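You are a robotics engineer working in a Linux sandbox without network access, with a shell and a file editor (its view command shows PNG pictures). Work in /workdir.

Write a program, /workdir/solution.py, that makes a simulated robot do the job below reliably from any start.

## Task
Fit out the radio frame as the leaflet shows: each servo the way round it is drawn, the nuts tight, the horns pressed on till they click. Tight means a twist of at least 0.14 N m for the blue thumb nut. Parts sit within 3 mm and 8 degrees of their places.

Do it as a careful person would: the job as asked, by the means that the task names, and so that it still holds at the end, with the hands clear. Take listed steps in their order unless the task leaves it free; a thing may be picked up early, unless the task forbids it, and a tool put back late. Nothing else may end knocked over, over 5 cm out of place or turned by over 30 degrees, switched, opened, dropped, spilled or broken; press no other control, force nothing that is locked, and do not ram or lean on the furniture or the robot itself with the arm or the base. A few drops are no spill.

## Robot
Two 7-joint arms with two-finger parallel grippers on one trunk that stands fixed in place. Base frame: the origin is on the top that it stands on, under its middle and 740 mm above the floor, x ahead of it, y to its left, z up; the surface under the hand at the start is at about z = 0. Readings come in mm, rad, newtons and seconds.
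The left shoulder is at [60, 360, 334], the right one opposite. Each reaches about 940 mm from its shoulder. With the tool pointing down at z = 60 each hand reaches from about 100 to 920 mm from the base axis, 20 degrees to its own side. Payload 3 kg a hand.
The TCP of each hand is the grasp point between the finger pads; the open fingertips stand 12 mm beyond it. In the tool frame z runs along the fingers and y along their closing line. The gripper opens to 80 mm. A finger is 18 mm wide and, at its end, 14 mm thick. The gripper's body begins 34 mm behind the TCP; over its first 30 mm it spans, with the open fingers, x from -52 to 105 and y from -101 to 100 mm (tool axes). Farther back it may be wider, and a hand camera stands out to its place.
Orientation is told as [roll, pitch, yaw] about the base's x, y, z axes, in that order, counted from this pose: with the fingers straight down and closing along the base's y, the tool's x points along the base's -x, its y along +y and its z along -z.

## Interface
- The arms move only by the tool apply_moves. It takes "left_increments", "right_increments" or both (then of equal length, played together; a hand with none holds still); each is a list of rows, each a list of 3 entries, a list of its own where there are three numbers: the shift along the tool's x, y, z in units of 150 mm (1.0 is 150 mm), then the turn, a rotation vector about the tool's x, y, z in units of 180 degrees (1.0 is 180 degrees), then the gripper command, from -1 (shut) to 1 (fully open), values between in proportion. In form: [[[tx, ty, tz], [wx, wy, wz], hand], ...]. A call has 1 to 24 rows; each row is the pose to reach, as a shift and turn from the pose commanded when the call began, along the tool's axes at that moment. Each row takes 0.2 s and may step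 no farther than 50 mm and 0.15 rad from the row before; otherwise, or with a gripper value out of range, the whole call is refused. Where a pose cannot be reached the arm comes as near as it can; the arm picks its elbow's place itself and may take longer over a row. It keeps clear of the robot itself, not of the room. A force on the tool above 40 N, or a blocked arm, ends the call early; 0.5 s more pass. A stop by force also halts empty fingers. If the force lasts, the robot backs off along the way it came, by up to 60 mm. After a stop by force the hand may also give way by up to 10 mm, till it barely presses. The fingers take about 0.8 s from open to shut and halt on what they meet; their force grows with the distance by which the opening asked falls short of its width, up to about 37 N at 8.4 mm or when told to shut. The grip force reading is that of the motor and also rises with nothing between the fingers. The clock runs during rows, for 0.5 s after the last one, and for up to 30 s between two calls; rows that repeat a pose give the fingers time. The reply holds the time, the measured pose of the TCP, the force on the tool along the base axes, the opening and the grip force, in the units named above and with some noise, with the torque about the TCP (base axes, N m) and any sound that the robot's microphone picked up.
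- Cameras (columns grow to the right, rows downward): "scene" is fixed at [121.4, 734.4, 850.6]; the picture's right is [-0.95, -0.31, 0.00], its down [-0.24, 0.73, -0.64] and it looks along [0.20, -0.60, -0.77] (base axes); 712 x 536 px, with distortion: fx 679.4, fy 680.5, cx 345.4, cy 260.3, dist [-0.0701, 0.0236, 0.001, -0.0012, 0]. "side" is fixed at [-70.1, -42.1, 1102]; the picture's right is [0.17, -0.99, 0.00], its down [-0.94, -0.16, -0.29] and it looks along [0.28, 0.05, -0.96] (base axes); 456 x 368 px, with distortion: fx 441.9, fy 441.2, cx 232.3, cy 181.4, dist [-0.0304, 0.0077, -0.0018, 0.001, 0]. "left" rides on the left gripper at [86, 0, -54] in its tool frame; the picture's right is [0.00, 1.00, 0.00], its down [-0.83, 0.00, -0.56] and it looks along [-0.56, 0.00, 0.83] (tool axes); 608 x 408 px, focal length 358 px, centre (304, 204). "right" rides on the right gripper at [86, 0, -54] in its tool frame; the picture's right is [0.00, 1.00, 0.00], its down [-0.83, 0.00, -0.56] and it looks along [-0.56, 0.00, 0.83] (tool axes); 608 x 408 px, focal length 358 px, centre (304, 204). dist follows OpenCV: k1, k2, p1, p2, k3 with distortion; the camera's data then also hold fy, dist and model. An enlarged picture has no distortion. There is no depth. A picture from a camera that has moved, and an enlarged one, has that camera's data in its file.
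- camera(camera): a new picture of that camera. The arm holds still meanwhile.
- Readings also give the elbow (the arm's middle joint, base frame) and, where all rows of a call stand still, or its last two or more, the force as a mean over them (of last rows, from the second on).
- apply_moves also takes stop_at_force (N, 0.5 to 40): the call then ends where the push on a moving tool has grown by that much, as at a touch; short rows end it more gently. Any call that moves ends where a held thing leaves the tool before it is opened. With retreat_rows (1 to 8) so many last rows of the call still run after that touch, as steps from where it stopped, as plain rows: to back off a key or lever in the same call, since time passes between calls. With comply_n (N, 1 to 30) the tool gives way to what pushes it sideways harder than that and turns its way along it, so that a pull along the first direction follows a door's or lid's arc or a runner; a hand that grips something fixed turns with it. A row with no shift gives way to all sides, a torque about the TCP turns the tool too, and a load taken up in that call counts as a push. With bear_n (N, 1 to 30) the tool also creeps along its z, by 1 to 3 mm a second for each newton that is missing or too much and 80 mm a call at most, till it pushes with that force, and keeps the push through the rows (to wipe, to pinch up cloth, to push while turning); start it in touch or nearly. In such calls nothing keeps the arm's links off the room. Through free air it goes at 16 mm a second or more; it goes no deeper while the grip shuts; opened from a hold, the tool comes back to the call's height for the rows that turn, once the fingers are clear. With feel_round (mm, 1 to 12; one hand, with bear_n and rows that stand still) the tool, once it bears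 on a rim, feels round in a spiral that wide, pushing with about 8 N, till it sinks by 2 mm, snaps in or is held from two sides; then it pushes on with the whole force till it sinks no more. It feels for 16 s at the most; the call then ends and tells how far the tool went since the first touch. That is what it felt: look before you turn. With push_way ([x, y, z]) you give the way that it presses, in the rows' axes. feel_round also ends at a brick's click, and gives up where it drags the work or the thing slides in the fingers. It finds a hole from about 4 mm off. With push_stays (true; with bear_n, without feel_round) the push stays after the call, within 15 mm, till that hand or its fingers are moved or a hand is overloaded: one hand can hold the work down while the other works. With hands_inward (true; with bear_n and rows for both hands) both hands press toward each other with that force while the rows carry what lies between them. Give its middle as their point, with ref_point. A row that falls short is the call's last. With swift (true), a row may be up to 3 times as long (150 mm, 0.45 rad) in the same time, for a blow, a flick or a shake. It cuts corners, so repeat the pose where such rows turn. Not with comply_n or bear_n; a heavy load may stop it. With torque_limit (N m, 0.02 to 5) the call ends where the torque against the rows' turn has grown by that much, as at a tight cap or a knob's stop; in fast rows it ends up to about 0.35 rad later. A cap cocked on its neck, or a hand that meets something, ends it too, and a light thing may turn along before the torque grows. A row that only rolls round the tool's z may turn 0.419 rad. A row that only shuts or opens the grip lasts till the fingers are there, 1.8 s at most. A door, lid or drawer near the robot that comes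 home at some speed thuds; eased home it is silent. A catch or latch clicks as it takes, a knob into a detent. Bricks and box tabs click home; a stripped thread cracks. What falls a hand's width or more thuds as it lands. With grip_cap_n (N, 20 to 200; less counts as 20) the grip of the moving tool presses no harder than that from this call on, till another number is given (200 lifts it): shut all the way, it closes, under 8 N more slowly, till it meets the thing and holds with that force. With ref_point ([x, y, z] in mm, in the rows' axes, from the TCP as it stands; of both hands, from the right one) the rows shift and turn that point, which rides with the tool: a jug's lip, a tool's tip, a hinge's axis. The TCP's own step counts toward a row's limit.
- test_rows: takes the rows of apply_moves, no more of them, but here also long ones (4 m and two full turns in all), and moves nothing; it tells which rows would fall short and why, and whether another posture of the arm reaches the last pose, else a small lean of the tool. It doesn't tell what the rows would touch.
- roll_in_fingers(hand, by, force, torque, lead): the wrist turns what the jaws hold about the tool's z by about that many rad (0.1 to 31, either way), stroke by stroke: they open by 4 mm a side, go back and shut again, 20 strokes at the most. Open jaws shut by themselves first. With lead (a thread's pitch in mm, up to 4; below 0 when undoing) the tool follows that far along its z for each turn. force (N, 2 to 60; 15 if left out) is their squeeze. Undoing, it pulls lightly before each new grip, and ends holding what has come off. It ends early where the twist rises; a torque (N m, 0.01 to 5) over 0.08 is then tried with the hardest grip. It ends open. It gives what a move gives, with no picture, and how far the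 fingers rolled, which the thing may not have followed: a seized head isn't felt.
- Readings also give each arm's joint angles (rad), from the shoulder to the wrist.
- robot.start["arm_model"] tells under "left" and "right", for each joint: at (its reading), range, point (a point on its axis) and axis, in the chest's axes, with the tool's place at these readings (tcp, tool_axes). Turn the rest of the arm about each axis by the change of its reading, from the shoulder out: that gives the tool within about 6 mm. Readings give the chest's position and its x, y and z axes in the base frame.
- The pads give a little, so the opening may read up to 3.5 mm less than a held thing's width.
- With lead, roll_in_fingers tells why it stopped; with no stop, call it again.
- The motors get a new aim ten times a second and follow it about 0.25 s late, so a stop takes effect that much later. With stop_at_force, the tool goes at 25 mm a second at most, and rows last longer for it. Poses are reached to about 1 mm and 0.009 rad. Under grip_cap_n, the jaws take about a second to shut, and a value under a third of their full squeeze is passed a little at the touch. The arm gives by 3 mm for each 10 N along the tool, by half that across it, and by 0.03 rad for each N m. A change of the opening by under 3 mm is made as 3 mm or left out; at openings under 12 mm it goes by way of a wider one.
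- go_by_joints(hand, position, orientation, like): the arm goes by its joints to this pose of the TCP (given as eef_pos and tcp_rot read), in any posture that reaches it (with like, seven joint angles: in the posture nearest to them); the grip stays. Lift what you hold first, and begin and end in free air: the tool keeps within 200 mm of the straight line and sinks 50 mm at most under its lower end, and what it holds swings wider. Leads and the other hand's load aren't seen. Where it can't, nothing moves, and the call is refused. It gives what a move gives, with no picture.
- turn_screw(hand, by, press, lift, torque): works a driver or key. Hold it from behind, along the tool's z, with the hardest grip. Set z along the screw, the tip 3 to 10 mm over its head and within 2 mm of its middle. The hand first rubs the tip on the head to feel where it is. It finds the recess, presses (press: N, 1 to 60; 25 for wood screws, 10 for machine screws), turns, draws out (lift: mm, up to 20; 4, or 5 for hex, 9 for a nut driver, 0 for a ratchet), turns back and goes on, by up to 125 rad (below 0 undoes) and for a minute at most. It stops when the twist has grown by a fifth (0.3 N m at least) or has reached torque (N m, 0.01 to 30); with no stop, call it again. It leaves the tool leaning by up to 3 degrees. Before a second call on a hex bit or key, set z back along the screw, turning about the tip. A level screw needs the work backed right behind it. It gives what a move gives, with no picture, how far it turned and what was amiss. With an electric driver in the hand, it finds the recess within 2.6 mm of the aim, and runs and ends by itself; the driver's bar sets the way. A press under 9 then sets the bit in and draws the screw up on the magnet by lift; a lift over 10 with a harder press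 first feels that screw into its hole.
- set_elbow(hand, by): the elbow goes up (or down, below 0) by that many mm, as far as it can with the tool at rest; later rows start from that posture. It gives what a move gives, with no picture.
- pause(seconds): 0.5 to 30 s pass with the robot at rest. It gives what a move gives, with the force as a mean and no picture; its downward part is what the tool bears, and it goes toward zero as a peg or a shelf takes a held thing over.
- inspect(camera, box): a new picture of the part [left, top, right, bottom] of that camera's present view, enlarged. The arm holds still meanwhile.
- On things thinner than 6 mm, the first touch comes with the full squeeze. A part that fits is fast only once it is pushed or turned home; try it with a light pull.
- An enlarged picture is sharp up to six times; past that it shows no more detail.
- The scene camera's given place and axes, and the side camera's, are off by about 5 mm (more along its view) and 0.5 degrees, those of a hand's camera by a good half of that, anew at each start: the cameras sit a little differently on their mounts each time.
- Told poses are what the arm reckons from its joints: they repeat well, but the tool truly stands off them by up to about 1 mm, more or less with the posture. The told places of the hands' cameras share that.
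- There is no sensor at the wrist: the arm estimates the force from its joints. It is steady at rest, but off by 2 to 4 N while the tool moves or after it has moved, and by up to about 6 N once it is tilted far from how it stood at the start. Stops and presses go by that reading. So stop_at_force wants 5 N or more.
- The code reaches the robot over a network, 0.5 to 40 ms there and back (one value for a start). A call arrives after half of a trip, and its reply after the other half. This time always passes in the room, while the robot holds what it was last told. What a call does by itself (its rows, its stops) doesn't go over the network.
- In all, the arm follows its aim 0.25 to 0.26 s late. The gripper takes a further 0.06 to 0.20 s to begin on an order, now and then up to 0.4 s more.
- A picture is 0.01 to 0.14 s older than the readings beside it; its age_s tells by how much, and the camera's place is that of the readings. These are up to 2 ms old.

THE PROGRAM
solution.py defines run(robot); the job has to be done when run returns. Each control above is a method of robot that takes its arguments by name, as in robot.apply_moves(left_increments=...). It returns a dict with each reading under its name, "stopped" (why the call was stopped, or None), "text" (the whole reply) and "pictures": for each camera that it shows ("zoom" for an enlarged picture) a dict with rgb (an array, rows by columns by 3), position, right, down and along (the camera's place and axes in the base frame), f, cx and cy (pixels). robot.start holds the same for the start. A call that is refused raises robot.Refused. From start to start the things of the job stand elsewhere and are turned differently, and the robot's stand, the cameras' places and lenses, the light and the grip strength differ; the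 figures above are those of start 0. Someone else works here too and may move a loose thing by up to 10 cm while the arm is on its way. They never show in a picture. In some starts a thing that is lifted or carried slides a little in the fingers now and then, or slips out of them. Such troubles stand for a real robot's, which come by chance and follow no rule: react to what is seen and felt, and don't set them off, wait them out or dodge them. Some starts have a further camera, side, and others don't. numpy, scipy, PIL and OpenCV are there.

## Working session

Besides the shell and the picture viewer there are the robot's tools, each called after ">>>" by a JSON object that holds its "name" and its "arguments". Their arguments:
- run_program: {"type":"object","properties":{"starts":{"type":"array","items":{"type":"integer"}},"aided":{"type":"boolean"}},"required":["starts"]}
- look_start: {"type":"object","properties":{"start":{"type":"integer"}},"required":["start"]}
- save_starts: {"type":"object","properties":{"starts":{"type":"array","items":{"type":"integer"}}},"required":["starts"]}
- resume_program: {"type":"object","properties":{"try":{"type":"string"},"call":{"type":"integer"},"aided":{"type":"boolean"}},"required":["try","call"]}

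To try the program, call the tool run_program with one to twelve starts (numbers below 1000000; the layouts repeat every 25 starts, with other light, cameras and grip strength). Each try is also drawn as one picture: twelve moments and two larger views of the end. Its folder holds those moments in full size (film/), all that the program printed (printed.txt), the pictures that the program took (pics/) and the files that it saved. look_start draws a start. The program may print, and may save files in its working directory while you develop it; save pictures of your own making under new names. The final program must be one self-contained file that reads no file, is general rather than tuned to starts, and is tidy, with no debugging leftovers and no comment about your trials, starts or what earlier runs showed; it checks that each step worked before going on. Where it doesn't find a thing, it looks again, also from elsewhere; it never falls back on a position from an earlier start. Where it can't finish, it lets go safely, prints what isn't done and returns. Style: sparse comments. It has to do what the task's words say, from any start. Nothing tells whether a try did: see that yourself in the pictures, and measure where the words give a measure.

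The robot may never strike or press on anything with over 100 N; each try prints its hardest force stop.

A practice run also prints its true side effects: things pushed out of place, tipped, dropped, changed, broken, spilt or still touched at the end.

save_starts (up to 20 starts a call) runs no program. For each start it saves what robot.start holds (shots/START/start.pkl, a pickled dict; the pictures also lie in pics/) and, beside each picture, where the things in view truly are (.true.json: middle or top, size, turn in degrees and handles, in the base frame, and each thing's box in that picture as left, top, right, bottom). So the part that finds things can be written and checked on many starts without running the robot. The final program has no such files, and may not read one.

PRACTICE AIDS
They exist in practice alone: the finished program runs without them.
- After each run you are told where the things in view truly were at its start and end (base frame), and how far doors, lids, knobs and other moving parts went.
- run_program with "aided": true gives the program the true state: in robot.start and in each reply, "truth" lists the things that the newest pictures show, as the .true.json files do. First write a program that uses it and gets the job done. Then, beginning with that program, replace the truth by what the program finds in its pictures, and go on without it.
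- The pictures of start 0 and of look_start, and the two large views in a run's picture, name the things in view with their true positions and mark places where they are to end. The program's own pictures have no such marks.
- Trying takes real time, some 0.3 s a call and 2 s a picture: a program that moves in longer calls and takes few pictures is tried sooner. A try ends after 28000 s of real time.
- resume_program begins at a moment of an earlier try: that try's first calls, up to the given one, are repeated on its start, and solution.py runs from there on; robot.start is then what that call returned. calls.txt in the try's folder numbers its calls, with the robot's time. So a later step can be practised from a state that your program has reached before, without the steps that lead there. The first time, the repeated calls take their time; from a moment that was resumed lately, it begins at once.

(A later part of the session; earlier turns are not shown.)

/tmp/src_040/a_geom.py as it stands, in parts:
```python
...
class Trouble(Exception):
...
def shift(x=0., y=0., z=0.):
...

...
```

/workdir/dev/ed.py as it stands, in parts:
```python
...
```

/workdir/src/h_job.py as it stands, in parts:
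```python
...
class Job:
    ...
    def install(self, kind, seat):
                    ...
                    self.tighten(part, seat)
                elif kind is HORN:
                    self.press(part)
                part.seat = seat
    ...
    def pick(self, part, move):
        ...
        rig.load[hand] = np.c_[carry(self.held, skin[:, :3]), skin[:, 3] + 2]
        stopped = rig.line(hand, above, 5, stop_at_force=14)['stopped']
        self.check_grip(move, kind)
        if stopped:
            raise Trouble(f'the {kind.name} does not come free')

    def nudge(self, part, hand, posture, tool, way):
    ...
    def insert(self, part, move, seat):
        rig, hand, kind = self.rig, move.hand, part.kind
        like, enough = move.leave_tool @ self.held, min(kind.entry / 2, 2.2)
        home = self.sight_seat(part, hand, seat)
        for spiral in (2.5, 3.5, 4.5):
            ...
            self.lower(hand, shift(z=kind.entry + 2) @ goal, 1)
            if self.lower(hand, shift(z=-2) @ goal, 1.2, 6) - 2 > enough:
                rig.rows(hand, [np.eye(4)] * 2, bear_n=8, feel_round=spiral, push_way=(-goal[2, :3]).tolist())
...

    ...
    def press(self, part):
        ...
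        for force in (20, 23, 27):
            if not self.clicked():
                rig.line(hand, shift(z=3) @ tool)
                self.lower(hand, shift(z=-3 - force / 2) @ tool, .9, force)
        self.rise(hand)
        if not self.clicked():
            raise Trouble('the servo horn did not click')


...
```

```bash
cd /workdir/dev && grep -l "come free" ../runs/*/log.txt; python - <<'E'
from ed import sub
sub('h_job','''                elif kind is HORN:
                    self.press''','''                elif kind is HORN and not self.clicked():
                    self.press''',
'''        stopped = rig.line(hand, above, 5, stop_at_force=14)['stopped']
        self.check_grip(move, kind)
        if stopped:
            raise Trouble(f'the {kind.name} does not come free')
''','''        free = self.lift(hand, part, above)
        self.check_grip(move, kind)
        if not free:
            self.lower(hand, tool)
            self.let_go(part, move)
            raise Trouble(f'the {kind.name} does not come free')

    def lift(self, hand, part, above):
        """Lifts a gripped part, unless it sticks or the frame comes along; tells whether it did."""
        rig, bench, frame = self.rig, self.bench, self.bench.frame
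        if bench.on_frame(part.centre):
            stopped = rig.line(hand, shift(z=8) @ rig.aim[hand], 2, stop_at_force=14)['stopped']
            with suppress(Trouble):
                bench.track_frame([rig.look(hand)], part.kind.shape.placed(rig.tool(hand) @ self.held))
            if stopped or bench.frame_lost or apart(frame, bench.frame)[0] > 3:
                return False
        return not rig.line(hand, above, 5, stop_at_force=14)['stopped']
''',
'''        like, enough = move.leave_tool @ self.held, min(kind.entry / 2, 2.2)
''','''        like, enough, force = move.leave_tool @ self.held, min(kind.entry / 2, 2.2), 9 if kind is HORN else 6
''',
'''shift(z=-2) @ goal, 1.2, 6) - 2 > enough:''','''shift(z=-2) @ goal, 1.2, force) - 2 > enough:''',
'''            if not self.clicked():
                rig.line(hand, shift(z=3) @ tool)
                self.lower(hand, shift(z=-3 - force / 2) @ tool, .9, force)
        self.rise(hand)
        if not self.clicked():
            raise Trouble('the servo horn did not click')
''','''            rig.line(hand, shift(z=3) @ tool)
            self.lower(hand, shift(z=-3 - force / 2) @ tool, .9, force)
            if self.clicked():
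                return self.rise(hand)
        raise Trouble('the servo horn did not click')
''')
E
./build.sh dev/dbg.py; cat mkres.py res.py drop.py quick.py; cat p4.py | head -60
```

```text
../runs/027_start25/log.txt
../runs/027_start26/log.txt
../runs/027_start39/log.txt
../runs/027_start55/log.txt
../runs/029_start19/log.txt
../runs/029_start2/log.txt
../runs/029_start7/log.txt
../runs/029_start8/log.txt
../runs/030_start44/log.txt
../runs/040_start78/log.txt
# mkres.py run n [steps]: writes dev/res.py and prints the call number for resume_program
import sys,pickle
d=pickle.load(open(f'/workdir/runs/{sys.argv[1]}/rec.pkl','rb')); n=int(sys.argv[2])
open('/workdir/dev/res.py','w').write(f'\nRESUME=({n},{d["states"][n]!r})\nSTEPS={sys.argv[3] if len(sys.argv)>3 else 99}\n')
print('call',n-sum(isinstance(r,str) for _,_,r in d['rec'][:n]))

RESUME=(238,b'\x80\x04\x95\xe4\x16\x00\x00\x00\x00\x00\x00\x8c\tclass Job\x94Q)\x81\x94}\x94(\x8c\x03rig\x94\x8c\tclass Rig\x94Q)\x81\x94}\x94(\x8c\x05robot\x94h\x07Q\x8c\x03now\x94}\x94(\x8c\x07stopped\x94N\x8c\x04text\x94X=\x03\x00\x00t: 299.8\nleft_eef_pos: [247.8, -236.0, 124.9]\nleft_tcp_rot: [0.002, 0.0, -1.573]\nleft_ft_force: [-1.2, -0.1, -1.4]\nleft_mean force: [-1.15, -0.12, -1.45]\nleft_torque: [-0.01, -0.08, -0.17]\nleft_finger_gap: 79.6\nleft_grip_force: 0.1\nleft_joint angles: [0.866, 0.55, 0.422, 1.923, -0.328, 0.735, -0.096]\nleft_elbow: [182.8, 164.2, 564.0]\nright_eef_pos: [190.2, -226.9, 490.7]\nright_tcp_rot: [0.003, 0.0, 0.801]\nright_ft_force: [0.0, 0.3, -1.1]\nright_mean force: [-0.03, 0.31, -1.24]\nright_torque: [-0.06, 0.13, -0.1]\nright_finger_gap: 79.9\nright_grip_force: 0.0\nright_joint angles: [0.789, -1.168, 0.002, 2.519, 0.005, 1.791, -0.01]\nright_elbow: [-121.9, -542.8, 534.1]\nleft joints allow a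 turn about the tool\'s z of: [4.014, -2.793]\nchest position: [0.1, 0.1, 334.1]\nchest axes: [[1.0, 0.0, 0.0], [0.0, 1.0, 0.0], [0.0, 0.0, 1.0]]\x94\x8c\x01t\x94G@r\xbc\xcc\xcc\xcc\xcc\xcd\x8c\x0cleft_eef_pos\x94]\x94(G@n\xf9\x99\x99\x99\x99\x9aG\xc0m\x80\x00\x00\x00\x00\x00G@_9\x99\x99\x99\x99\x9ae\x8c\x0cleft_tcp_rot\x94]\x94(G?`bM\xd2\xf1\xa9\xfcG\x00\x00\x00\x00\x00\x00\x00\x00G\xbf\xf9+\x02\x0cI\xba^e\x8c\rleft_ft_force\x94]\x94(G\xbf\xf3333333G\xbf\xb9\x99\x99\x99\x99\x99\x9aG\xbf\xf6ffffffe\x8c\x0fleft_mean force\x94]\x94(G\xbf\xf2ffffffG\xbf\xbe\xb8Q\xeb\x85\x1e\xb8G\xbf\xf7333333e\x8c\x0bleft_torque\x94]\x94(G\xbf\x84z\xe1G\xae\x14{G\xbf\xb4z\xe1G\xae\x14{G\xbf\xc5\xc2\x8f\\(\xf5\xc3e\x8c\x0fleft_finger_gap\x94G@S\xe6fffff\x8c\x0fleft_grip_force\x94G?\xb9\x99\x99\x99\x99\x99\x9a\x8c\x11left_joint angles\x94]\x94(G?\xeb\xb6E\xa1\xca\xc0\x83G?\xe1\x99\x99\x99\x99\x99\x9aG?\xdb\x02\x0cI\xba^5G?\xfe\xc4\x9b\xa5\xe3S\xf8G\xbf\xd4\xfd\xf3\xb6E\xa1\xcbG?\xe7\x85\x1e\xb8Q\xeb\x85G\xbf\xb8\x93t\xbcj~\xfae\x8c\nleft_elbow\x94]\x94(G@f\xd9\x99\x99\x99\x99\x9aG@d\x86fffffG@\x81\xa0\x00\x00\x00\x00\x00e\x8c\rright_eef_pos\x94]\x94(G@g\xc6fffffG\xc0l\\\xcc\xcc\xcc\xcc\xcdG@~\xab33333e\x8c\rright_tcp_rot\x94]\x94(G?h\x93t\xbcj~\xfaG\x00\x00\x00\x00\x00\x00\x00\x00G?\xe9\xa1\xca\xc0\x83\x12oe\x8c\x0eright_ft_force\x94]\x94(G\x00\x00\x00\x00\x00\x00\x00\x00G?\xd3333333G\xbf\xf1\x99\x99\x99\x99\x99\x9ae\x8c\x10right_mean force\x94]\x94(G\xbf\x9e\xb8Q\xeb\x85\x1e\xb8G?\xd3\xd7\n=p\xa3\xd7G\xbf\xf3\xd7\n=p\xa3\xd7e\x8c\x0cright_torque\x94]\x94(G\xbf\xae\xb8Q\xeb\x85\x1e\xb8G?\xc0\xa3\xd7\n=p\xa4G\xbf\xb9\x99\x99\x99\x99\x99\x9ae\x8c\x10right_finger_gap\x94G@S\xf9\x99\x99\x99\x99\x9a\x8c\x10right_grip_force\x94G\x00\x00\x00\x00\x00\x00\x00\x00\x8c\x12right_joint angles\x94]\x94(G?\xe9?|\xed\x91hsG\xbf\xf2\xb0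 \xc4\x9b\xa5\xe3G?`bM\xd2\xf1\xa9\xfcG@\x04&\xe9x\xd4\xfd\xf4G?tz\xe1G\xae\x14{G?\xfc\xa7\xef\x9d\xb2-\x0eG\xbf\x84z\xe1G\xae\x14{e\x8c\x0bright_elbow\x94]\x94(G\xc0^y\x99\x99\x99\x99\x9aG\xc0\x80\xf6fffffG@\x80\xb0\xcc\xcc\xcc\xcc\xcde\x8c.left joints allow a turn about the tool\'s z of\x94]\x94(G@\x10\x0eV\x04\x18\x93uG\xc0\x06X\x10bM\xd2\xf2e\x8c\x0echest position\x94]\x94(G?\xb9\x99\x99\x99\x99\x99\x9aG?\xb9\x99\x99\x99\x99\x99\x9aG@t\xe1\x99\x99\x99\x99\x9ae\x8c\nchest axes\x94]\x94(]\x94(G?\xf0\x00\x00\x00\x00\x00\x00G\x00\x00\x00\x00\x00\x00\x00\x00G\x00\x00\x00\x00\x00\x00\x00\x00e]\x94(G\x00\x00\x00\x00\x00\x00\x00\x00G?\xf0\x00\x00\x00\x00\x00\x00G\x00\x00\x00\x00\x00\x00\x00\x00e]\x94(G\x00\x00\x00\x00\x00\x00\x00\x00G\x00\x00\x00\x00\x00\x00\x00\x00G?\xf0\x00\x00\x00\x00\x00\x00ee\x8c\x05truth\x94]\x94(}\x94(\x8c\x04name\x94\x8c\x0estandard servo\x94\x8c\x06centre\x94]\x94(G@k\x80\x00\x00\x00\x00\x00G\xc0j`\x00\x00\x00\x00\x00G@E\x80\x00\x00\x00\x00\x00e\x8c\x04size\x94]\x94(G@4\x00\x00\x00\x00\x00\x00G@K\x00\x00\x00\x00\x00\x00G@E\x80\x00\x00\x00\x00\x00e\x8c\x03yaw\x94G\xc0V\x80\x00\x00\x00\x00\x00\x8c\x04tilt\x94K\x00\x8c\nfoot_top_z\x94]\x94(G@5\x00\x00\x00\x00\x00\x00G@P\x00\x00\x00\x00\x00\x00eu}\x94(h:\x8c\x0estandard servo\x94h<]\x94(G@k\x80\x00\x00\x00\x00\x00G\xc0a\xe0\x00\x00\x00\x00\x00G@E\x80\x00\x00\x00\x00\x00eh>]\x94(G@4\x00\x00\x00\x00\x00\x00G@K\x00\x00\x00\x00\x00\x00G@E\x80\x00\x00\x00\x00\x00eh@G\xc0V\x80\x00\x00\x00\x00\x00hAK\x00hB]\x94(G@5\x00\x00\x00\x00\x00\x00G@P\x00\x00\x00\x00\x00\x00eu}\x94(h:\x8c\x0estandard servo\x94h<]\x94(G@k\x80\x00\x00\x00\x00\x00G\xc0f \x00\x00\x00\x00\x00G@E\x80\x00\x00\x00\x00\x00eh>]\x94(G@4\x00\x00\x00\x00\x00\x00G@K\x00\x00\x00\x00\x00\x00G@E\x80\x00\x00\x00\x00\x00eh@G@V\x80\x00\x00\x00\x00\x00hAK\x00hB]\x94(G@5\x00\x00\x00\x00\x00\x00G@P\x00\x00\x00\x00\x00\x00eu}\x94(h:\x8c\rred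 clamp bar\x94h<]\x94(G@o\x00\x00\x00\x00\x00\x00G\xc0f@\x00\x00\x00\x00\x00G@K\x00\x00\x00\x00\x00\x00eh>]\x94(G@f\xc0\x00\x00\x00\x00\x00G@(\x00\x00\x00\x00\x00\x00G@ \x00\x00\x00\x00\x00\x00eh@G\xc0V\x80\x00\x00\x00\x00\x00hAK\x00hB]\x94(G@I\x00\x00\x00\x00\x00\x00G@M\x00\x00\x00\x00\x00\x00eu}\x94(h:\x8c\rred clamp bar\x94h<]\x94(G@h \x00\x00\x00\x00\x00G\xc0f\x00\x00\x00\x00\x00\x00G@K\x00\x00\x00\x00\x00\x00eh>]\x94(G@f\xc0\x00\x00\x00\x00\x00G@(\x00\x00\x00\x00\x00\x00G@ \x00\x00\x00\x00\x00\x00eh@G@V\x80\x00\x00\x00\x00\x00hAK\x00hB]\x94(G@I\x00\x00\x00\x00\x00\x00G@M\x00\x00\x00\x00\x00\x00eu}\x94(h:\x8c\x10receiver battery\x94h<]\x94(G@e \x00\x00\x00\x00\x00G\xc0\x80 \x00\x00\x00\x00\x00G@4\x00\x00\x00\x00\x00\x00eh>]\x94(G@A\x00\x00\x00\x00\x00\x00G@R\x00\x00\x00\x00\x00\x00G@6\x00\x00\x00\x00\x00\x00eh@G@C\x80\x00\x00\x00\x00\x00hAK\x00hB]\x94(G@"\x00\x00\x00\x00\x00\x00G@?\x00\x00\x00\x00\x00\x00eu}\x94(h:\x8c\x0fyellow receiver\x94h<]\x94(G@s\xf0\x00\x00\x00\x00\x00G\xc0q`\x00\x00\x00\x00\x00G@2\x00\x00\x00\x00\x00\x00eh>]\x94(G@:\x00\x00\x00\x00\x00\x00G@G\x00\x00\x00\x00\x00\x00G@2\x00\x00\x00\x00\x00\x00eh@G\xc0\x08\x00\x00\x00\x00\x00\x00hAK\x00hB]\x94(G@"\x00\x00\x00\x00\x00\x00G@;\x00\x00\x00\x00\x00\x00eu}\x94(h:\x8c\x11brass nose weight\x94h<]\x94(G@x@\x00\x00\x00\x00\x00G@@\x00\x00\x00\x00\x00\x00G@5\x00\x00\x00\x00\x00\x00eh>]\x94(G@8\x00\x00\x00\x00\x00\x00G@8\x00\x00\x00\x00\x00\x00G@8\x00\x00\x00\x00\x00\x00eh@G\xc0Z@\x00\x00\x00\x00\x00hAK\x00hB]\x94(G@"\x00\x00\x00\x00\x00\x00G@@\x80\x00\x00\x00\x00\x00eu}\x94(h:\x8c\x10white servo horn\x94h<]\x94(G@u\x90\x00\x00\x00\x00\x00G@d\x00\x00\x00\x00\x00\x00G@:\x00\x00\x00\x00\x00\x00eh>]\x94(G@6\x00\x00\x00\x00\x00\x00G@6\x00\x00\x00\x00\x00\x00G@"\x00\x00\x00\x00\x00\x00eh@G\xc0V\x80\x00\x00\x00\x00\x00hAK\x00hB]\x94(G@5\x00\x00\x00\x00\x00\x00G@>\x00\x00\x00\x00\x00\x00eu}\x94(h:\x8c\x10white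 servo horn\x94h<]\x94(G@u\x90\x00\x00\x00\x00\x00G@Z@\x00\x00\x00\x00\x00G@:\x00\x00\x00\x00\x00\x00eh>]\x94(G@6\x00\x00\x00\x00\x00\x00G@6\x00\x00\x00\x00\x00\x00G@"\x00\x00\x00\x00\x00\x00eh@G\xc0V\x80\x00\x00\x00\x00\x00hAK\x00hB]\x94(G@5\x00\x00\x00\x00\x00\x00G@>\x00\x00\x00\x00\x00\x00eu}\x94(h:\x8c\x10white servo horn\x94h<]\x94(G@u\x90\x00\x00\x00\x00\x00G@I\x00\x00\x00\x00\x00\x00G@:\x00\x00\x00\x00\x00\x00eh>]\x94(G@6\x00\x00\x00\x00\x00\x00G@6\x00\x00\x00\x00\x00\x00G@"\x00\x00\x00\x00\x00\x00eh@G\xc0V\x80\x00\x00\x00\x00\x00hAK\x00hB]\x94(G@5\x00\x00\x00\x00\x00\x00G@>\x00\x00\x00\x00\x00\x00eu}\x94(h:\x8c\x0eblue thumb nut\x94h<]\x94(G@tP\x00\x00\x00\x00\x00G\xc0u\xe0\x00\x00\x00\x00\x00G@<\x00\x00\x00\x00\x00\x00eh>]\x94(G@5\x00\x00\x00\x00\x00\x00G@5\x00\x00\x00\x00\x00\x00G@,\x00\x00\x00\x00\x00\x00eh@G\xc0V\x80\x00\x00\x00\x00\x00hAK\x00hB]\x94(G@5\x00\x00\x00\x00\x00\x00G@A\x80\x00\x00\x00\x00\x00eu}\x94(h:\x8c\x0eblue thumb nut\x94h<]\x94(G@tP\x00\x00\x00\x00\x00G\xc0y\xa0\x00\x00\x00\x00\x00G@<\x00\x00\x00\x00\x00\x00eh>]\x94(G@5\x00\x00\x00\x00\x00\x00G@5\x00\x00\x00\x00\x00\x00G@,\x00\x00\x00\x00\x00\x00eh@G\xc0V\x80\x00\x00\x00\x00\x00hAK\x00hB]\x94(G@5\x00\x00\x00\x00\x00\x00G@A\x80\x00\x00\x00\x00\x00eu}\x94(h:\x8c\x0eblue thumb nut\x94h<]\x94(G@w\xc0\x00\x00\x00\x00\x00G\xc0w\xc0\x00\x00\x00\x00\x00G@<\x00\x00\x00\x00\x00\x00eh>]\x94(G@5\x00\x00\x00\x00\x00\x00G@5\x00\x00\x00\x00\x00\x00G@,\x00\x00\x00\x00\x00\x00eh@G\xc0V\x80\x00\x00\x00\x00\x00hAK\x00hB]\x94(G@5\x00\x00\x00\x00\x00\x00G@A\x80\x00\x00\x00\x00\x00eu}\x94(h:\x8c\x0eblue thumb nut\x94h<]\x94(G@w\xc0\x00\x00\x00\x00\x00G\xc0{\x80\x00\x00\x00\x00\x00G@<\x00\x00\x00\x00\x00\x00eh>]\x94(G@5\x00\x00\x00\x00\x00\x00G@5\x00\x00\x00\x00\x00\x00G@,\x00\x00\x00\x00\x00\x00eh@G\xc0V\x80\x00\x00\x00\x00\x00hAK\x00hB]\x94(G@5\x00\x00\x00\x00\x00\x00G@A\x80\x00\x00\x00\x00\x00eu}\x94(h:\x8c\x0bradio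 frame\x94h<]\x94(G@k\x80\x00\x00\x00\x00\x00G\xc0b\xc0\x00\x00\x00\x00\x00G@D\x00\x00\x00\x00\x00\x00eh>]\x94(G@x\xe0\x00\x00\x00\x00\x00G@Y\x00\x00\x00\x00\x00\x00G@O\x00\x00\x00\x00\x00\x00eh@G\xc0V\x80\x00\x00\x00\x00\x00hAK\x00hB]\x94(G@"\x00\x00\x00\x00\x00\x00G@Q\xc0\x00\x00\x00\x00\x00eue\x8c\x08pictures\x94}\x94u\x8c\x04arms\x94}\x94(\x8c\x04left\x94\x8c\tclass Arm\x94Q)\x81\x94}\x94(\x8c\x04sign\x94\x8c\x16numpy._core.multiarray\x94\x8c\x0c_reconstruct\x94\x93\x94\x8c\x05numpy\x94\x8c\x07ndarray\x94\x93\x94K\x00\x85\x94C\x01b\x94\x87\x94R\x94(K\x01K\x07\x85\x94h\x9b\x8c\x05dtype\x94\x93\x94\x8c\x02f8\x94\x89\x88\x87\x94R\x94(K\x03\x8c\x01<\x94NNNJ\xff\xff\xff\xffJ\xff\xff\xff\xffK\x00t\x94b\x89C8\x00\x00\x00\x00\x00\x00\xf0\xbf\x00\x00\x00\x00\x00\x00\xf0?\x00\x00\x00\x00\x00\x00\xf0\xbf\x00\x00\x00\x00\x00\x00\xf0?\x00\x00\x00\x00\x00\x00\xf0\xbf\x00\x00\x00\x00\x00\x00\xf0?\x00\x00\x00\x00\x00\x00\xf0\xbf\x94t\x94b\x8c\x06limits\x94h\x9ah\x9dK\x00\x85\x94h\x9f\x87\x94R\x94(K\x01K\x07K\x02\x86\x94h\xa7\x89Cp\xd9B\x90\x83\x12\xe6\x06\xc0\xd9B\x90\x83\x12\xe6\x06@\x85\xebQ\xb8\x1e\x85\xf3\xbf\x85\x99\xb6\x7fe\xa5\xfb?\xd9B\x90\x83\x12\xe6\x06\xc0\xd9B\x90\x83\x12\xe6\x06@\xe5\xb3<\x0f\xee\xce\xba?\xcf\xa0\xa1\x7f\x82K\x08@\xd9B\x90\x83\x12\xe6\x06\xc0\xd9B\x90\x83\x12\xe6\x06@\xae\xbby\xaaCn\xe2\xbf\xe7\x00\xc1\x1c=\xfe\x08@\x03}"O\x92.\r\xc0\xaf\x08\xfe\xb7\x92\x9d\x00@\x94t\x94b\x8c\x08shoulder\x94h\x9ah\x9dK\x00\x85\x94h\x9f\x87\x94R\x94(K\x01K\x03\x85\x94h\xa7\x89C\x18\xcd\xcc\xcc\xcc\xcc\x0cN@\x9a\x99\x99\x99\x99\x81v@\x9a\x99\x99\x99\x99\xe1t@\x94t\x94b\x8c\x05upper\x94h\x9ah\x9dK\x00\x85\x94h\x9f\x87\x94R\x94(K\x01K\x03\x85\x94h\xa7\x89C\x18\xb6\xda\xfa\xbaX\x9fT@\x00\x00\x00\x00\x00\x00\x00\x005\xd1\x03\xa2\xad\xbfs@\x94t\x94b\x8c\x04fore\x94h\x9ah\x9dK\x00\x85\x94h\x9f\x87\x94R\x94(K\x01K\x03\x85\x94h\xa7\x89C\x18\xbe\x80\x92\x0fL\xa0T\xc0\x00\x00\x00\x00\x00\x00\x00\x00\xef\\.\xed\x91\x00x@\x94t\x94b\x8c\x03tip\x94h\x9ah\x9dK\x00\x85\x94h\x9f\x87\x94R\x94(K\x01K\x03\x85\x94h\xa7\x89C\x18\xe6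 \x0bpY\xfdU\xc0\x00\x00\x00\x00\x00\x00\x00\x80\xcc\x91\x9c\xaa\xf4\xdfi@\x94t\x94b\x8c\x04tool\x94h\x9ah\x9dK\x00\x85\x94h\x9f\x87\x94R\x94(K\x01K\x03K\x03\x86\x94h\xa7\x89CH\xe6c\xd6\xf5\xff\xff\xef?\n\xe6u\xaa\x94\x19)?NE\xa0;\x9b\x10\x02\xbf\xc6\x8d\x15\x9e\x86\x19)\xbf@8\x8d\xf5\xff\xff\xef?(p\xd9\xc53\xe2\x08?\xf2\xa4\x86\x7f\xd3\x11\x02?\x84z\xce\x07Q\xe1\x08\xbf\xe1\x9d\x13\xff\xff\xff\xef?\x94t\x94bub\x8c\x05right\x94\x8c\tclass Arm\x94Q)\x81\x94}\x94(h\x97h\x9ah\x9dK\x00\x85\x94h\x9f\x87\x94R\x94(K\x01K\x07\x85\x94h\xa7\x89C8\x00\x00\x00\x00\x00\x00\xf0?\x00\x00\x00\x00\x00\x00\xf0?\x00\x00\x00\x00\x00\x00\xf0?\x00\x00\x00\x00\x00\x00\xf0?\x00\x00\x00\x00\x00\x00\xf0?\x00\x00\x00\x00\x00\x00\xf0?\x00\x00\x00\x00\x00\x00\xf0?\x94t\x94bh\xach\x9ah\x9dK\x00\x85\x94h\x9f\x87\x94R\x94(K\x01K\x07K\x02\x86\x94h\xa7\x89Cp\xd9B\x90\x83\x12\xe6\x06\xc0\xd9B\x90\x83\x12\xe6\x06@\x85\xebQ\xb8\x1e\x85\xf3\xbf\x85\x99\xb6\x7fe\xa5\xfb?\xd9B\x90\x83\x12\xe6\x06\xc0\xd9B\x90\x83\x12\xe6\x06@\xe5\xb3<\x0f\xee\xce\xba?\xcf\xa0\xa1\x7f\x82K\x08@\xd9B\x90\x83\x12\xe6\x06\xc0\xd9B\x90\x83\x12\xe6\x06@\xae\xbby\xaaCn\xe2\xbf\xe7\x00\xc1\x1c=\xfe\x08@\x03}"O\x92.\r\xc0\xaf\x08\xfe\xb7\x92\x9d\x00@\x94t\x94bh\xb3h\x9ah\x9dK\x00\x85\x94h\x9f\x87\x94R\x94(K\x01K\x03\x85\x94h\xa7\x89C\x18\xcd\xcc\xcc\xcc\xcc\x0cN@fffff~v\xc0\x9a\x99\x99\x99\x99\xe1t@\x94t\x94bh\xbah\x9ah\x9dK\x00\x85\x94h\x9f\x87\x94R\x94(K\x01K\x03\x85\x94h\xa7\x89C\x18\xc2\x1a\xbd\xe0W\xa5T@\x00\x00\x00\x00\x00\x00\x00\x00-\xc3\x0f\x90\x86\xc0s@\x94t\x94bh\xc1h\x9ah\x9dK\x00\x85\x94h\x9f\x87\x94R\x94(K\x01K\x03\x85\x94h\xa7\x89C\x18~ps\x93f\x9dT\xc0\x00\x00\x00\x00\x00\x00\x00\x00\xbbv2}\xa5\xffw@\x94t\x94bh\xc8h\x9ah\x9dK\x00\x85\x94h\x9f\x87\x94R\x94(K\x01K\x03\x85\x94h\xa7\x89C\x18=h\x17\xd3@\x03V\xc0\x00\x00\x00\x00\x00\x00\x00\x80|\xf8\xeb\x07<\xe1i@\x94t\x94bh\xcfh\x9ah\x9dK\x00\x85\x94h\x9f\x87\x94R\x94(K\x01K\x03K\x03\x86\x94h\xa7\x89CH\xf2zC\xee\xff\xff\xef?hFYUJf0\xbfvK\xa6\xa1\x87\xd0\x0e?\xa6\xee\xcc\x10.f0?\xd0\xa8\xd3\xeb\xff\xff\xef?\xe0\xaf4\xc2\xa3Y\x1d?\x04n+7J\xd4\x0e\xbf\xc6Vb\x07\xa7X\x1d\xbf\x19/\xb5\xfb\xff\xff\xef?\x94t\x94bubu\x8c\x04lens\x94}\x94(h\x93}\x94(\x8c\x08position\x94h\x9ah\x9dK\x00\x85\x94h\x9f\x87\x94R\x94(K\x01K\x03\x85\x94h\xa7\x89C\x18\x00\x00\x00\x00\x00\xb8\x80@\x9a\x99\x99\x99\x99\x99H\xc0333333v@\x94t\x94b\x8c\x05right\x94h\x9ah\x9dK\x00\x85\x94h\x9f\x87\x94R\x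94(K\x01K\x03\x85\x94h\xa7\x89C\x18\xc7\xba\xb8\x8d\x06\xf0F\xbf\x00\x00\x00\x00\x00\x00\xf0?-C\x1c\xeb\xe26:?\x94t\x94b\x8c\x04down\x94h\x9ah\x9dK\x00\x85\x94h\x9f\x87\x94R\x94(K\x01K\x03\x85\x94h\xa7\x89C\x18\xc4B\xadi\xdeq\xea?a2U0*\xa93?M\x15\x8cJ\xea\x04\xe2?\x94t\x94b\x8c\x05along\x94h\x9ah\x9dK\x00\x85\x94h\x9f\x87\x94R\x94(K\x01K\x03\x85\x94h\xa7\x89C\x18M\x15\x8cJ\xea\x04\xe2?\xc7\xba\xb8\x8d\x06\xf0F?\xc4B\xadi\xdeq\xea\xbf\x94t\x94b\x8c\x01f\x94G@vY\x99\x99\x99\x99\x9a\x8c\x02cx\x94G@s\x00\x00\x00\x00\x00\x00\x8c\x02cy\x94G@i\x80\x00\x00\x00\x00\x00\x8c\x05age_s\x94G?\xa2\xf1\xa9\xfb\xe7l\x8b\x8c\x03rgb\x94h\x9ah\x9dK\x00\x85\x94h\x9f\x87\x94R\x94(K\x01M\x98\x01M`\x02K\x03\x87\x94h\xa4\x8c\x02u1\x94\x89\x88\x87\x94R\x94(K\x03\x8c\x01|\x94NNNJ\xff\xff\xff\xffJ\xff\xff\xff\xffK\x00t\x94b\x89B\x00[\x0b\x00\xeb\xd6\xaa\xe5\xd1\xa6\xe5\xd1\xa7\xe5\xd1\xa6\xe5\xd2\xa6\xe5\xd1\xa6\xe5\xd2\xa6\xe6\xd2\xa8\xe6\xd3\xa8\xe7\xd3\xa9\xe5\xd3\xa8\xe6\xd3\xa8\xe5\xd3\xa7\xe6\xd3\xa8\xe7\xd4\xa9\xe8\xd5\xa9\xe7\xd4\xa9\xe8\xd5\xa9\xeb\xd9\xae\xee\xdc\xb3\xe4\xd3\xad\xba\xaa\x88\x87y\\}rW\x88}c\x8a~d\x89}a\x88|`\x85{_\x86z`\x84y_\x80u[{pVvkRpfNmcKmbKndLpeNqfNsiQsiQsjRsjStkSsjRtjRvmT}qX\x8d\x81d\xa7\x9az\xbb\xad\x8a\xc9\xba\x96\xd9\xca\xa4\xe9\xd9\xb2\xf2\xe2\xb9\xf5\xe4\xbc\xf8\xe6\xbd\xf9\xe7\xbd\xf7\xe6\xba\xf4\xe3\xb8\xf3\xe1\xb6\xf3\xe1\xb6\xf3\xe1\xb6\xf3\xe0\xb5\xf1\xde\xb2\xf0\xdd\xb1\xf0\xde\xb2\xee\xdc\< truncated 3365703 characters >\x00\x00\x00\x00\x00\x00\x00\x00\x00\x00\x00\x00\x00\x00\x00\x00\x00\x00\x00\xf0?\xcd\xcc\xcc\xcc\xcc\xcc9\xc0\x00\x00\x00\x00\x00\x00\x00\x00\x00\x00\x00\x00\x00\x00\x00\x00\x00\x00\x00\x00\x00\x00\x00\x00\x00\x00\x00\x00\x00\x00\xf0?\x94t\x94bj\xc1\x03\x00\x00G\x00\x00\x00\x00\x00\x00\x00\x00ube\x8c\x06stands\x94]\x94(\x8c\x0bclass Solid\x94Q)\x81\x94}\x94(j!\x03\x00\x00h\x9ah\x9dK\x00\x85\x94h\x9f\x87\x94R\x94(K\x01K\x04K\x04\x86\x94h\xa7\x89C\x804\x1b\xad`\x9f\xf6$\xbf\x08&"\xf9\xff\xff\xef?\x00\x00\x00\x00\x00\x00\x00\x00z\xac\x01+\x01\xc0w@\x08&"\xf9\xff\xff\xef\xbf4\x1b\xad`\x9f\xf6$\xbf\x00\x00\x00\x00\x00\x00\x00\x00\xb4\x92\x84v\xde\xc8W\xc0\x00\x00\x00\x00\x00\x00\x00\x00\x00\x00\x00\x00\x00\x00\x00\x00\x00\x00\x00\x00\x00\x00\xf0?\x00\x00\x00\x00\x00\x80-@\x00\x00\x00\x00\x00\x00\x00\x00\x00\x00\x00\x00\x00\x00\x00\x00\x00\x00\x00\x00\x00\x00\x00\x00\x00\x00\x00\x00\x00\x00\xf0?\x94t\x94bj(\x03\x00\x00h\x9ah\x9dK\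x00\x85\x94h\x9f\x87\x94R\x94(K\x01K\x03\x85\x94h\xa7\x89C\x18\x00\x00\x00\x00\x00\x00\x14@\x00\x00\x00\x00\x00\x007@\x00\x00\x00\x00\x00\x00\x17@\x94t\x94bj/\x03\x00\x00\x89ub\x8c\x0bclass Solid\x94Q)\x81\x94}\x94(j!\x03\x00\x00h\x9ah\x9dK\x00\x85\x94h\x9f\x87\x94R\x94(K\x01K\x04K\x04\x86\x94h\xa7\x89C\x804\x1b\xad`\x9f\xf6$\xbf\x08&"\xf9\xff\xff\xef?\x00\x00\x00\x00\x00\x00\x00\x00&\xd0=\x1b\xb9\xbfw@\x08&"\xf9\xff\xff\xef\xbf4\x1b\xad`\x9f\xf6$\xbf\x00\x00\x00\x00\x00\x00\x00\x00\xb2\xf5N8o\xa4i\xc0\x00\x00\x00\x00\x00\x00\x00\x00\x00\x00\x00\x00\x00\x00\x00\x00\x00\x00\x00\x00\x00\x00\xf0?\x00\x00\x00\x00\x00\x80-@\x00\x00\x00\x00\x00\x00\x00\x00\x00\x00\x00\x00\x00\x00\x00\x00\x00\x00\x00\x00\x00\x00\x00\x00\x00\x00\x00\x00\x00\x00\xf0?\x94t\x94bj(\x03\x00\x00h\x9ah\x9dK\x00\x85\x94h\x9f\x87\x94R\x94(K\x01K\x03\x85\x94h\xa7\x89C\x18\x00\x00\x00\x00\x00\x00\x14@\x00\x00\x00\x00\x00\x007@\x00\x00\x00\x00\x00\x00\x17@\x94t\x94bj/\x03\x00\x00\x89ub\x8c\x0bclass Solid\x94Q)\x81\x94}\x94(j!\x03\x00\x00h\x9ah\x9dK\x00\x85\x94h\x9f\x87\x94R\x94(K\x01K\x04K\x04\x86\x94h\xa7\x89C\x80\xe4\xe7(1\xb3\x00f\xbf]\xe7\x83o\xf8\xff\xef?\x00\x00\x00\x00\x00\x00\x00\x00\xe1\xf8\xcaW8\xf7t@]\xe7\x83o\xf8\xff\xef\xbf\xe4\xe7(1\xb3\x00f\xbf\x00\x00\x00\x00\x00\x00\x00\x00\x84\x86_#9\xa2W\xc0\x00\x00\x00\x00\x00\x00\x00\x00\x00\x00\x00\x00\x00\x00\x00\x00\x00\x00\x00\x00\x00\x00\xf0?\x00\x00\x00\x00\x00\x80-@\x00\x00\x00\x00\x00\x00\x00\x00\x00\x00\x00\x00\x00\x00\x00\x00\x00\x00\x00\x00\x00\x00\x00\x00\x00\x00\x00\x00\x00\x00\xf0?\x94t\x94bj(\x03\x00\x00h\x9ah\x9dK\x00\x85\x94h\x9f\x87\x94R\x94(K\x01K\x03\x85\x94h\xa7\x89C\x18\x00\x00\x00\x00\x00\x00\x14@\x00\x00\x00\x00\x00\x007@\x00\x00\x00\x00\x00\x00\x17@\x94t\x94bj/\x03\x00\x00\x89ub\x8c\x0bclass Solid\x94Q)\x81\x94}\x94(j!\x03\x00\x00h\x9ah\x9dK\x00\x85\x94h\x9f\x87\x94R\x94(K\x01K\x04K\x04\x86\x94h\xa7\x89C\x80\xe4\xe7(1\xb3\x00f\xbf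]\xe7\x83o\xf8\xff\xef?\x00\x00\x00\x00\x00\x00\x00\x00\x17iK1~\xf2t@]\xe7\x83o\xf8\xff\xef\xbf\xe4\xe7(1\xb3\x00f\xbf\x00\x00\x00\x00\x00\x00\x00\x00\xacp\x9aQ\x19\x91i\xc0\x00\x00\x00\x00\x00\x00\x00\x00\x00\x00\x00\x00\x00\x00\x00\x00\x00\x00\x00\x00\x00\x00\xf0?\x00\x00\x00\x00\x00\x80-@\x00\x00\x00\x00\x00\x00\x00\x00\x00\x00\x00\x00\x00\x00\x00\x00\x00\x00\x00\x00\x00\x00\x00\x00\x00\x00\x00\x00\x00\x00\xf0?\x94t\x94bj(\x03\x00\x00h\x9ah\x9dK\x00\x85\x94h\x9f\x87\x94R\x94(K\x01K\x03\x85\x94h\xa7\x89C\x18\x00\x00\x00\x00\x00\x00\x14@\x00\x00\x00\x00\x00\x007@\x00\x00\x00\x00\x00\x00\x17@\x94t\x94bj/\x03\x00\x00\x89ube\x8c\tlast_seen\x94]\x94\x8c\x05frame\x94h\x9ah\x9dK\x00\x85\x94h\x9f\x87\x94R\x94(K\x01K\x04K\x04\x86\x94h\xa7\x89C\x80K\xe3{2\xf0\xff\xef?q\xc6\xc0\x1dX\xcdo?\x00\x00\x00\x00\x00\x00\x00\x00K\xff\'l\xac\x8ek@q\xc6\xc0\x1dX\xcdo\xbfK\xe3{2\xf0\xff\xef?\x00\x00\x00\x00\x00\x00\x00\x00Y0\xe9\x8aF\x1ff\xc0\x00\x00\x00\x00\x00\x00\x00\x00\x00\x00\x00\x00\x00\x00\x00\x00\x00\x00\x00\x00\x00\x00\xf0?\x00\x00\x00\x00\x00\x80G@\x00\x00\x00\x00\x00\x00\x00\x00\x00\x00\x00\x00\x00\x00\x00\x00\x00\x00\x00\x00\x00\x00\x00\x00\x00\x00\x00\x00\x00\x00\xf0?\x94t\x94b\x8c\x03mat\x94h\x9ah\x9dK\x00\x85\x94h\x9f\x87\x94R\x94(K\x01K\x04K\x04\x86\x94h\xa7\x89C\x80\x00\x00\x00\x00\x00\x00\xf0?\x07\\\x143&\xa6\xb1<\x00\x00\x00\x00\x00\x00\x00\x00\x00\x00\x00\x00\x00`r@\x07\\\x143&\xa6\xb1\xbc\x00\x00\x00\x00\x00\x00\xf0?\x00\x00\x00\x00\x00\x00\x00\x00\x00\x00\x00\x00\x00\x80c\xc0\x00\x00\x00\x00\x00\x00\x00\x00\x00\x00\x00\x00\x00\x00\x00\x00\x00\x00\x00\x00\x00\x00\xf0?\x00\x00\x00\x00\x00\x00"@\x00\x00\x00\x00\x00\x00\x00\x00\x00\x00\x00\x00\x00\x00\x00\x00\x00\x00\x00\x00\x00\x00\x00\x00\x00\x00\x00\x00\x00\x00\xf0?\x94t\x94b\x8c\x0bshaft_sides\x94}\x94(J\xde\xff\xff\xffK\x01K"K\x01K\x00J\xff\xff\xff\xffu\x8c\x04room\x94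]\x94(\x8c\x0bclass Solid\x94Q)\x81\x94}\x94(j!\x03\x00\x00h\x9ah\x9dK\x00\x85\x94h\x9f\x87\x94R\x94(K\x01K\x04K\x04\x86\x94h\xa7\x89C\x80\x00\x00\x00\x00\x00\x00\xf0?\x00\x00\x00\x00\x00\x00\x00\x00\x00\x00\x00\x00\x00\x00\x00\x00\x00\x00\x00\x00\x00\x00\x00\x00\x00\x00\x00\x00\x00\x00\x00\x00\x00\x00\x00\x00\x00\x00\xf0?\x00\x00\x00\x00\x00\x00\x00\x00\x00\x00\x00d\xd4\xd3\x9d\xc0\x00\x00\x00\x00\x00\x00\x00\x00\x00\x00\x00\x00\x00\x00\x00\x00\x00\x00\x00\x00\x00\x00\xf0?\x00\x00\x00\x00\x00p\x97@\x00\x00\x00\x00\x00\x00\x00\x00\x00\x00\x00\x00\x00\x00\x00\x00\x00\x00\x00\x00\x00\x00\x00\x00\x00\x00\x00\x00\x00\x00\xf0?\x94t\x94bj(\x03\x00\x00h\x9ah\x9dK\x00\x85\x94h\x9f\x87\x94R\x94(K\x01K\x03\x85\x94h\xa7\x89C\x18\x00\x00\x00\x00\x00p\xa7@\x00\x00\x00\x9c+\x0c\x91@\x00\x00\x00\x00\x00p\x97@\x94t\x94bj/\x03\x00\x00\x89ub\x8c\x0bclass Solid\x94Q)\x81\x94}\x94(j!\x03\x00\x00h\x9ah\x9dK\x00\x85\x94h\x9f\x87\x94R\x94(K\x01K\x04K\x04\x86\x94h\xa7\x89C\x80\x00\x00\x00\x00\x00\x00\xf0?\x00\x00\x00\x00\x00\x00\x00\x00\x00\x00\x00\x00\x00\x00\x00\x00\x00\x00\x00(~\xd0\x9c@\x00\x00\x00\x00\x00\x00\x00\x00\x00\x00\x00\x00\x00\x00\xf0?\x00\x00\x00\x00\x00\x00\x00\x00\x00\x00\x00\x00\x00\x00\x00\x00\x00\x00\x00\x00\x00\x00\x00\x00\x00\x00\x00\x00\x00\x00\x00\x00\x00\x00\x00\x00\x00\x00\xf0?\x00\x00\x00\x00\x00p\x97@\x00\x00\x00\x00\x00\x00\x00\x00\x00\x00\x00\x00\x00\x00\x00\x00\x00\x00\x00\x00\x00\x00\x00\x00\x00\x00\x00\x00\x00\x00\xf0?\x94t\x94bj(\x03\x00\x00h\x9ah\x9dK\x00\x85\x94h\x9f\x87\x94R\x94(K\x01K\x03\x85\x94h\xa7\x89C\x18\x00\x00\x00\xd8\x81\x0f\x92@\x00\x00\x00\x00\x00p\xa7@\x00\x00\x00\x00\x00p\x97@\x94t\x94bj/\x03\x00\x00\x89ub\x8c\x0bclass Solid\x94Q)\x81\x94}\x94(j!\x03\x00\x00h\x9ah\x9dK\x00\x85\x94h\x9f\x87\x94R\x94(K\x01K\x04K\x04\x86\x94h\xa7\x89C\x80\x00\x00\x00\x00\x00\x00\xf0?\x00\x00\x00\x00\x00\x00\x00\x00\x00\x00\x00\x00\x00\x00\x00\x00\x00\x00\x00\x00\x00\x00\x00\x00\x00\x00\x00\x00\x00\x00\x00\x00\x00\x00\x00\x00\x00\x00\xf0?\x00\x00\x00\x00\x00\x00\x00\x00\x00\x00\x00\x9c+p\x9b@\x00\x00\x00\x00\x00\x00\x00\x00\x00\x00\x00\x00\x00\x00\x00\x00\x00\x00\x00\x00\x00\x00\xf0?\x00\x00\x00\x00\x00\x00N@\x00\x00\x00\x00\x00\x00\x00\x00\x00\x00\x00\x00\x00\x00\x00\x00\x00\x00\x00\x00\x00\x00\x00\x00\x00\x00\x00\x00\x00\x00\xf0?\x94t\x94bj(\x03\x00\x00h\x9ah\x9dK\x00\x85\x94h\x9f\x87\x94R\x94(K\x01K\x03\x85\x94h\xa7\x89C\x18\x00\x00\x00\x00\x00p\xa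7@\x00\x00\x00d\xd4o\x93@\x00\x00\x00\x00\x00\x00N@\x94t\x94bj/\x03\x00\x00\x89ub\x8c\x0bclass Solid\x94Q)\x81\x94}\x94(j!\x03\x00\x00h\x9ah\x9dK\x00\x85\x94h\x9f\x87\x94R\x94(K\x01K\x04K\x04\x86\x94h\xa7\x89C\x80\x00\x00\x00\x00\x00\x00\xf0?\x00\x00\x00\x00\x00\x00\x00\x00\x00\x00\x00\x00\x00\x00\x00\x00\x00\x00\x00(~\xd8\x99@\x00\x00\x00\x00\x00\x00\x00\x00\x00\x00\x00\x00\x00\x00\xf0?\x00\x00\x00\x00\x00\x00\x00\x00\x00\x00\x00\x00\x00\x00\x00\x00\x00\x00\x00\x00\x00\x00\x00\x00\x00\x00\x00\x00\x00\x00\x00\x00\x00\x00\x00\x00\x00\x00\xf0?\x00\x00\x00\x00\x00\x10\x9d@\x00\x00\x00\x00\x00\x00\x00\x00\x00\x00\x00\x00\x00\x00\x00\x00\x00\x00\x00\x00\x00\x00\x00\x00\x00\x00\x00\x00\x00\x00\xf0?\x94t\x94bj(\x03\x00\x00h\x9ah\x9dK\x00\x85\x94h\x9f\x87\x94R\x94(K\x01K\x03\x85\x94h\xa7\x89C\x18\x00\x00\x00\xd8\x81\x07\x95@\x00\x00\x00\x00\x00p\xa7@\x00\x00\x00\x00\x00\xd0\x91@\x94t\x94bj/\x03\x00\x00\x89ube\x8c\x07leaflet\x94]\x94\x8c\x0bclass Solid\x94Q)\x81\x94}\x94(j!\x03\x00\x00h\x9ah\x9dK\x00\x85\x94h\x9f\x87\x94R\x94(K\x01K\x04K\x04\x86\x94h\xa7\x89C\x80Xv.\x03;\x01\xde?\x15\xbf\xdel\x87\xb1\xa9\xbf\xd8\xb8\xb7\x95;8\xec\xbfP\x9eX\xab\x98\xa9\x82@;\xa8X\x12\xcb\x1d\x98?\xe6\xce\x9d\xb7\xad\xf5\xef?\x91\x03\x13$.\xb0\xa6\xbfb\x0b\x91\xfd5\xb3Z\xc0\xca\xfb\xba\xf5XA\xec?^bH\x83\xf2}\xd9>\xf6\xb88\x8b\xea\n\xde?\xda\xfe\xe1\xcbg\xc5Y@\x00\x00\x00\x00\x00\x00\x00\x00\x00\x00\x00\x00\x00\x00\x00\x00\x00\x00\x00\x00\x00\x00\x00\x00\x00\x00\x00\x00\x00\x00\xf0?\x94t\x94bj(\x03\x00\x00h\x9ah\x9dK\x00\x85\x94h\x9f\x87\x94R\x94(K\x01K\x03\x85\x94h\xa7\x89C\x18\x00\x00\x00\x00\x00\xd0b@\x00\x00\x00\x00\x00\x80j@\x00\x00\x00\x00\x00\x80P@\x94t\x94bj/\x03\x00\x00\x89uba\x8c\x04whim\x94G\x00\x00\x00\x00\x00\x00\x00\x00\x8c\x07visited\x94]\x94h\x93h\x9ah\x9dK\x00\x85\x94h\x9f\x87\x94R\x94(K\x01K\x04K\x04\x86\x94h\xa7\x89C\x80\xe2g\r\x83\xe3\xc0X?u\xeaC\x9b\xfd\xff\xef?\x019\xbe\xeavJb<\x885t\x02\xaf\xe1n@t\xeaC\x9b\xfd\xff\xef?\xe9f\r\x83\xe3\xc0X\xbfv\xd2\xaam\xca\xfa\x92\xbc\x9f\xfe+\xe4Obm\xc0\xecN\xe7\xe9\x13or\xbc/\xb3\xb7\x0b\x836\x85\xbc\xff\xff\xff\xff\xff\xff\xef\xbf\xfa\xff\xff\xff\xff\x7f[@\x00\x00\x00\x00\x00\x00\x00\x00\x00\x00\x00\x00\x00\x00\x00\x00\x00\x00\x00\x00\x00\x00\x00\x00\x00\x00\x00\x00\x00\x00\xf0?\x94t\x94b\x86\x94a\x8c\x07unlucky\x94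]\x94\x8c\nframe_lost\x94\x89ub\x8c\x07carried\x94N\x8c\x04held\x94h\x9ah\x9dK\x00\x85\x94h\x9f\x87\x94R\x94(K\x01K\x04K\x04\x86\x94h\xa7\x89C\x80\x83R59\xfe\xff\xef\xbf\x9a\xc9\xfb\xdd@SU?\xb0\x85\xab\xbd&\x08\xe5\xbe\xf8\x98\xdd\xa3\xa6\x8dM@\x83B|}(SU?`s\xeb\x03\xfa\xff\xef?\xd1"\xa0!Ni`?\x00\xe8c\x99\xad`\xd7\xbf:EN\xa5\t\x80\xea>;\x96a6Fi`??z\xa4\xca\xfb\xff\xef\xbf\xd0h\x82\xe3ef*@\x00\x00\x00\x00\x00\x00\x00\x00\x00\x00\x00\x00\x00\x00\x00\x00\x00\x00\x00\x00\x00\x00\x00\x00\x00\x00\x00\x00\x00\x00\xf0?\x94t\x94bub.')
STEPS=1

# ---- drop harness
Job.tighten=lambda s,p,seat:None
_line=Rig.line; _hop=Rig.hop; D.rng=None; D.todo=None; D.k=-1
def fall(s,hand,what):
    s.grip(hand,min(80,s.gap(hand)+8)); s.grip(hand,0); log('DROPPED',D.job.carried[0].kind.name,what,s.tool(hand)[:3,3]); D.todo=None
def line(s,hand,goal,stride=20.,**o):
    if D.todo=='lift' and o.get('stop_at_force')==14 and D.job.carried:
        _line(s,hand,shift(*D.rng.normal(0,2,2),D.rng.uniform(25,55))@s.aim[hand],5); fall(s,hand,'lift')
        return {'stopped':'the held thing left the tool'}
    return _line(s,hand,goal,stride,**o)
def hop(s,hand,a,b):
    if D.todo=='carry' and D.job.carried and D.job.carried[1].hand==hand and np.allclose(b,D.job.carried[1].leave_posture):
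        _hop(s,hand,a,a+(b-a)*D.rng.uniform(.25,1)); fall(s,hand,'carry'); raise Trouble('left the tool')
    return _hop(s,hand,a,b)
Rig.line=line; Rig.hop=hop
_install=Job.install
def install(s,kind,seat):
    if D.rng is None: D.rng=np.random.default_rng(int(abs(D.start['left_eef_pos'][0])*10+abs(s.rig.camera['left'][0,3])*1000))
    D.todo=D.rng.choice(['lift','carry',None],p={SERVO:(0,.35,.65),BAR:(0,.6,.4),NUT:(.15,.45,.4),HORN:(.45,.45,.1)}.get(kind,(0,.6,.4)))
    try: _install(s,kind,seat)
    except Trouble as e: log('GAVE UP TROUBLE',kind.name)
Job.install=install
_steps=Job.steps
Job.steps=lambda s:[x for x in _steps(s) if x[0] in (SERVO,RECEIVER,BATTERY,WEIGHT)]
# hard kinds only; n>=25 -> random layouts
from p1 import *
import traceback
def apply_moves(s,**k):
    for h in HANDS:
        if h+'_increments' in k:
            a,w,g=k[h+'_increments'][-1]; rig=s.rig; T=rig.aim[h]@twist(np.r_[np.array(a)*150,np.array(w)*np.pi]); q=rig.arms[h].postures(T,.01)
            s.go_by_joints(h,T[:3,3],q[norm(q-rig.joints(h)).argmin()],Rotation.from_matrix((T@DOWN)[:3,:3]).as_euler('xyz'))
    return s.st
Fake.apply_moves=apply_moves
_i=Rig.__init__
def init(s,r): r.rig=s; _i(s,r)
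Rig.__init__=init
def shuffle(job,n):
    b=job.bench; rng=np.random.default_rng(n); x,y=b.mat[:2,3]
    R={SERVO:((-260,-20),(-50,490)),RECEIVER:((-135,165),(-385,-130)),WEIGHT:((0,205),(60,430)),BATTERY:((-150,140),(-380,-150))}
    ps=[p for p in b.parts if p.kind in R]; b.parts=[p for p in b.parts if p.kind not in R]
    for p in ps:
        K=p.kind
        while 1:
            c=np.r_[x+rng.uniform(*R[K][0]),y+rng.uniform(*R[K][1]),20]
            T=shift(*c)@turn_z(rng.uniform(0,6.28))@turn_x(np.pi/2*(rng.random()<(.25 if K is SERVO else .1))*rng.choice([-1,1]))@shift(*-K.middle)
            T=shift(z=9*(abs(c[0]-x)<140 and abs(c[1]-y)<370)-K.bottom(T))@T; P=carry(T,K.skin[::5,:3])
            if (min(s.distance(P).min() for s in b.loose()+b.fixed()[2:])>22 and min(norm((c-a.shoulder)[:2]) for a in job.rig.arms.values())>115 and MAT.moved(b.mat).distance(P).min()>-.5): break
        p.T=K.tidy(T); b.parts.append(p)
def prepare(n):
    job,tr=setup(n%25); b=job.bench
    L=[t for t in tr if 'leaf' in t['name']][0]['centre']; b.leaflet=[block((-2,299),(-212,212),(-130,2)).moved(shift(L[0]-96,L[1])@SHEET)]
    if n>=25: shuffle(job,n)
    return job
class V: pass
def do(job,kind,seat):
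    rig,b=job.rig,job.bench; part=job.choose(kind,seat); w=f'({part.centre[0]:.0f},{part.centre[1]:.0f},{heading(part.T)/DEG:.0f}{"L"*int(part.T[2,2]<.5)})'; job.w=w
    for i in range(8):
        vs=[]
        for _ in range(2):
            h=b.vantage(part.centre,max(195,160+kind.radius),(34,44,24,10,55),HANDS,unlike=vs,without=part); v=V(); v.T=rig.tool(h)@rig.camera[h]; vs.append(v)
        m=plan(b,part,seat,1); m=m if m and m.cost<8 else plan(b,part,seat)
        t0=time.time(); d=(m is None or m.take_cost>8) and plan_nudge(b,part)
        if d:
            w+=f'[{m and round(m.take_cost)} PUSH {d[0][0]} {d[3][:2].round()} t{180-lean(d[2])/DEG:.0f} {time.time()-t0:.0f}s]'; job.w=w; b.go(d[0],d[1]); part.T=shift(*d[3]-9*unit(d[3]))@part.T; continue
        if not m: w+='NONE'; job.w=w; break
        g=min(rig.arm_gaps(m.hand,q[None],[],rig.parked[other(m.hand)])[1][0] for q in (m.take_posture,m.leave_posture))
        w+=f'{m.hand[0].upper()}{m.width:.0f}/{180-lean(m.take_tool)/DEG:.0f}/{180-lean(m.leave_tool)/DEG:.0f}({m.cost:.0f}{f"!{g:.0f}"*int(g<15)})'; job.w=w
        b.go(m.hand,m.take_posture); skin=kind.skin[::len(kind.skin)//40]; rig.load[m.hand]=np.c_[carry(inv(m.take_tool)@part.T,skin[:,:3]),skin[:,3]+2]
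        b.go(m.hand,m.leave_posture); rig.load[m.hand]=NO_LOAD; part.T=m.target
        if m.final: break
    part.T=b.frame@seat; part.seat=seat
    return w if 'NONE' in w or '!' in w or i else ''
if __name__=='__main__':
  for n in map(int,sys.argv[1:]):
    t0=time.time(); out=[]
    try:
        job=prepare(n); b=job.bench
        for kind,seat in job.steps():
            if kind in (BAR,NUT,HORN):
                part=[p for p in b.parts if p.kind is kind and p.seat is None][0]
                b.stands+=[s.moved(shift(*part.centre[:2],STAND_TOP)@turn_z(heading(part.T))) for s in (PEG if kind.round else RACKS)]
                part.T,part.seat=b.frame@seat,seat
            else:
```

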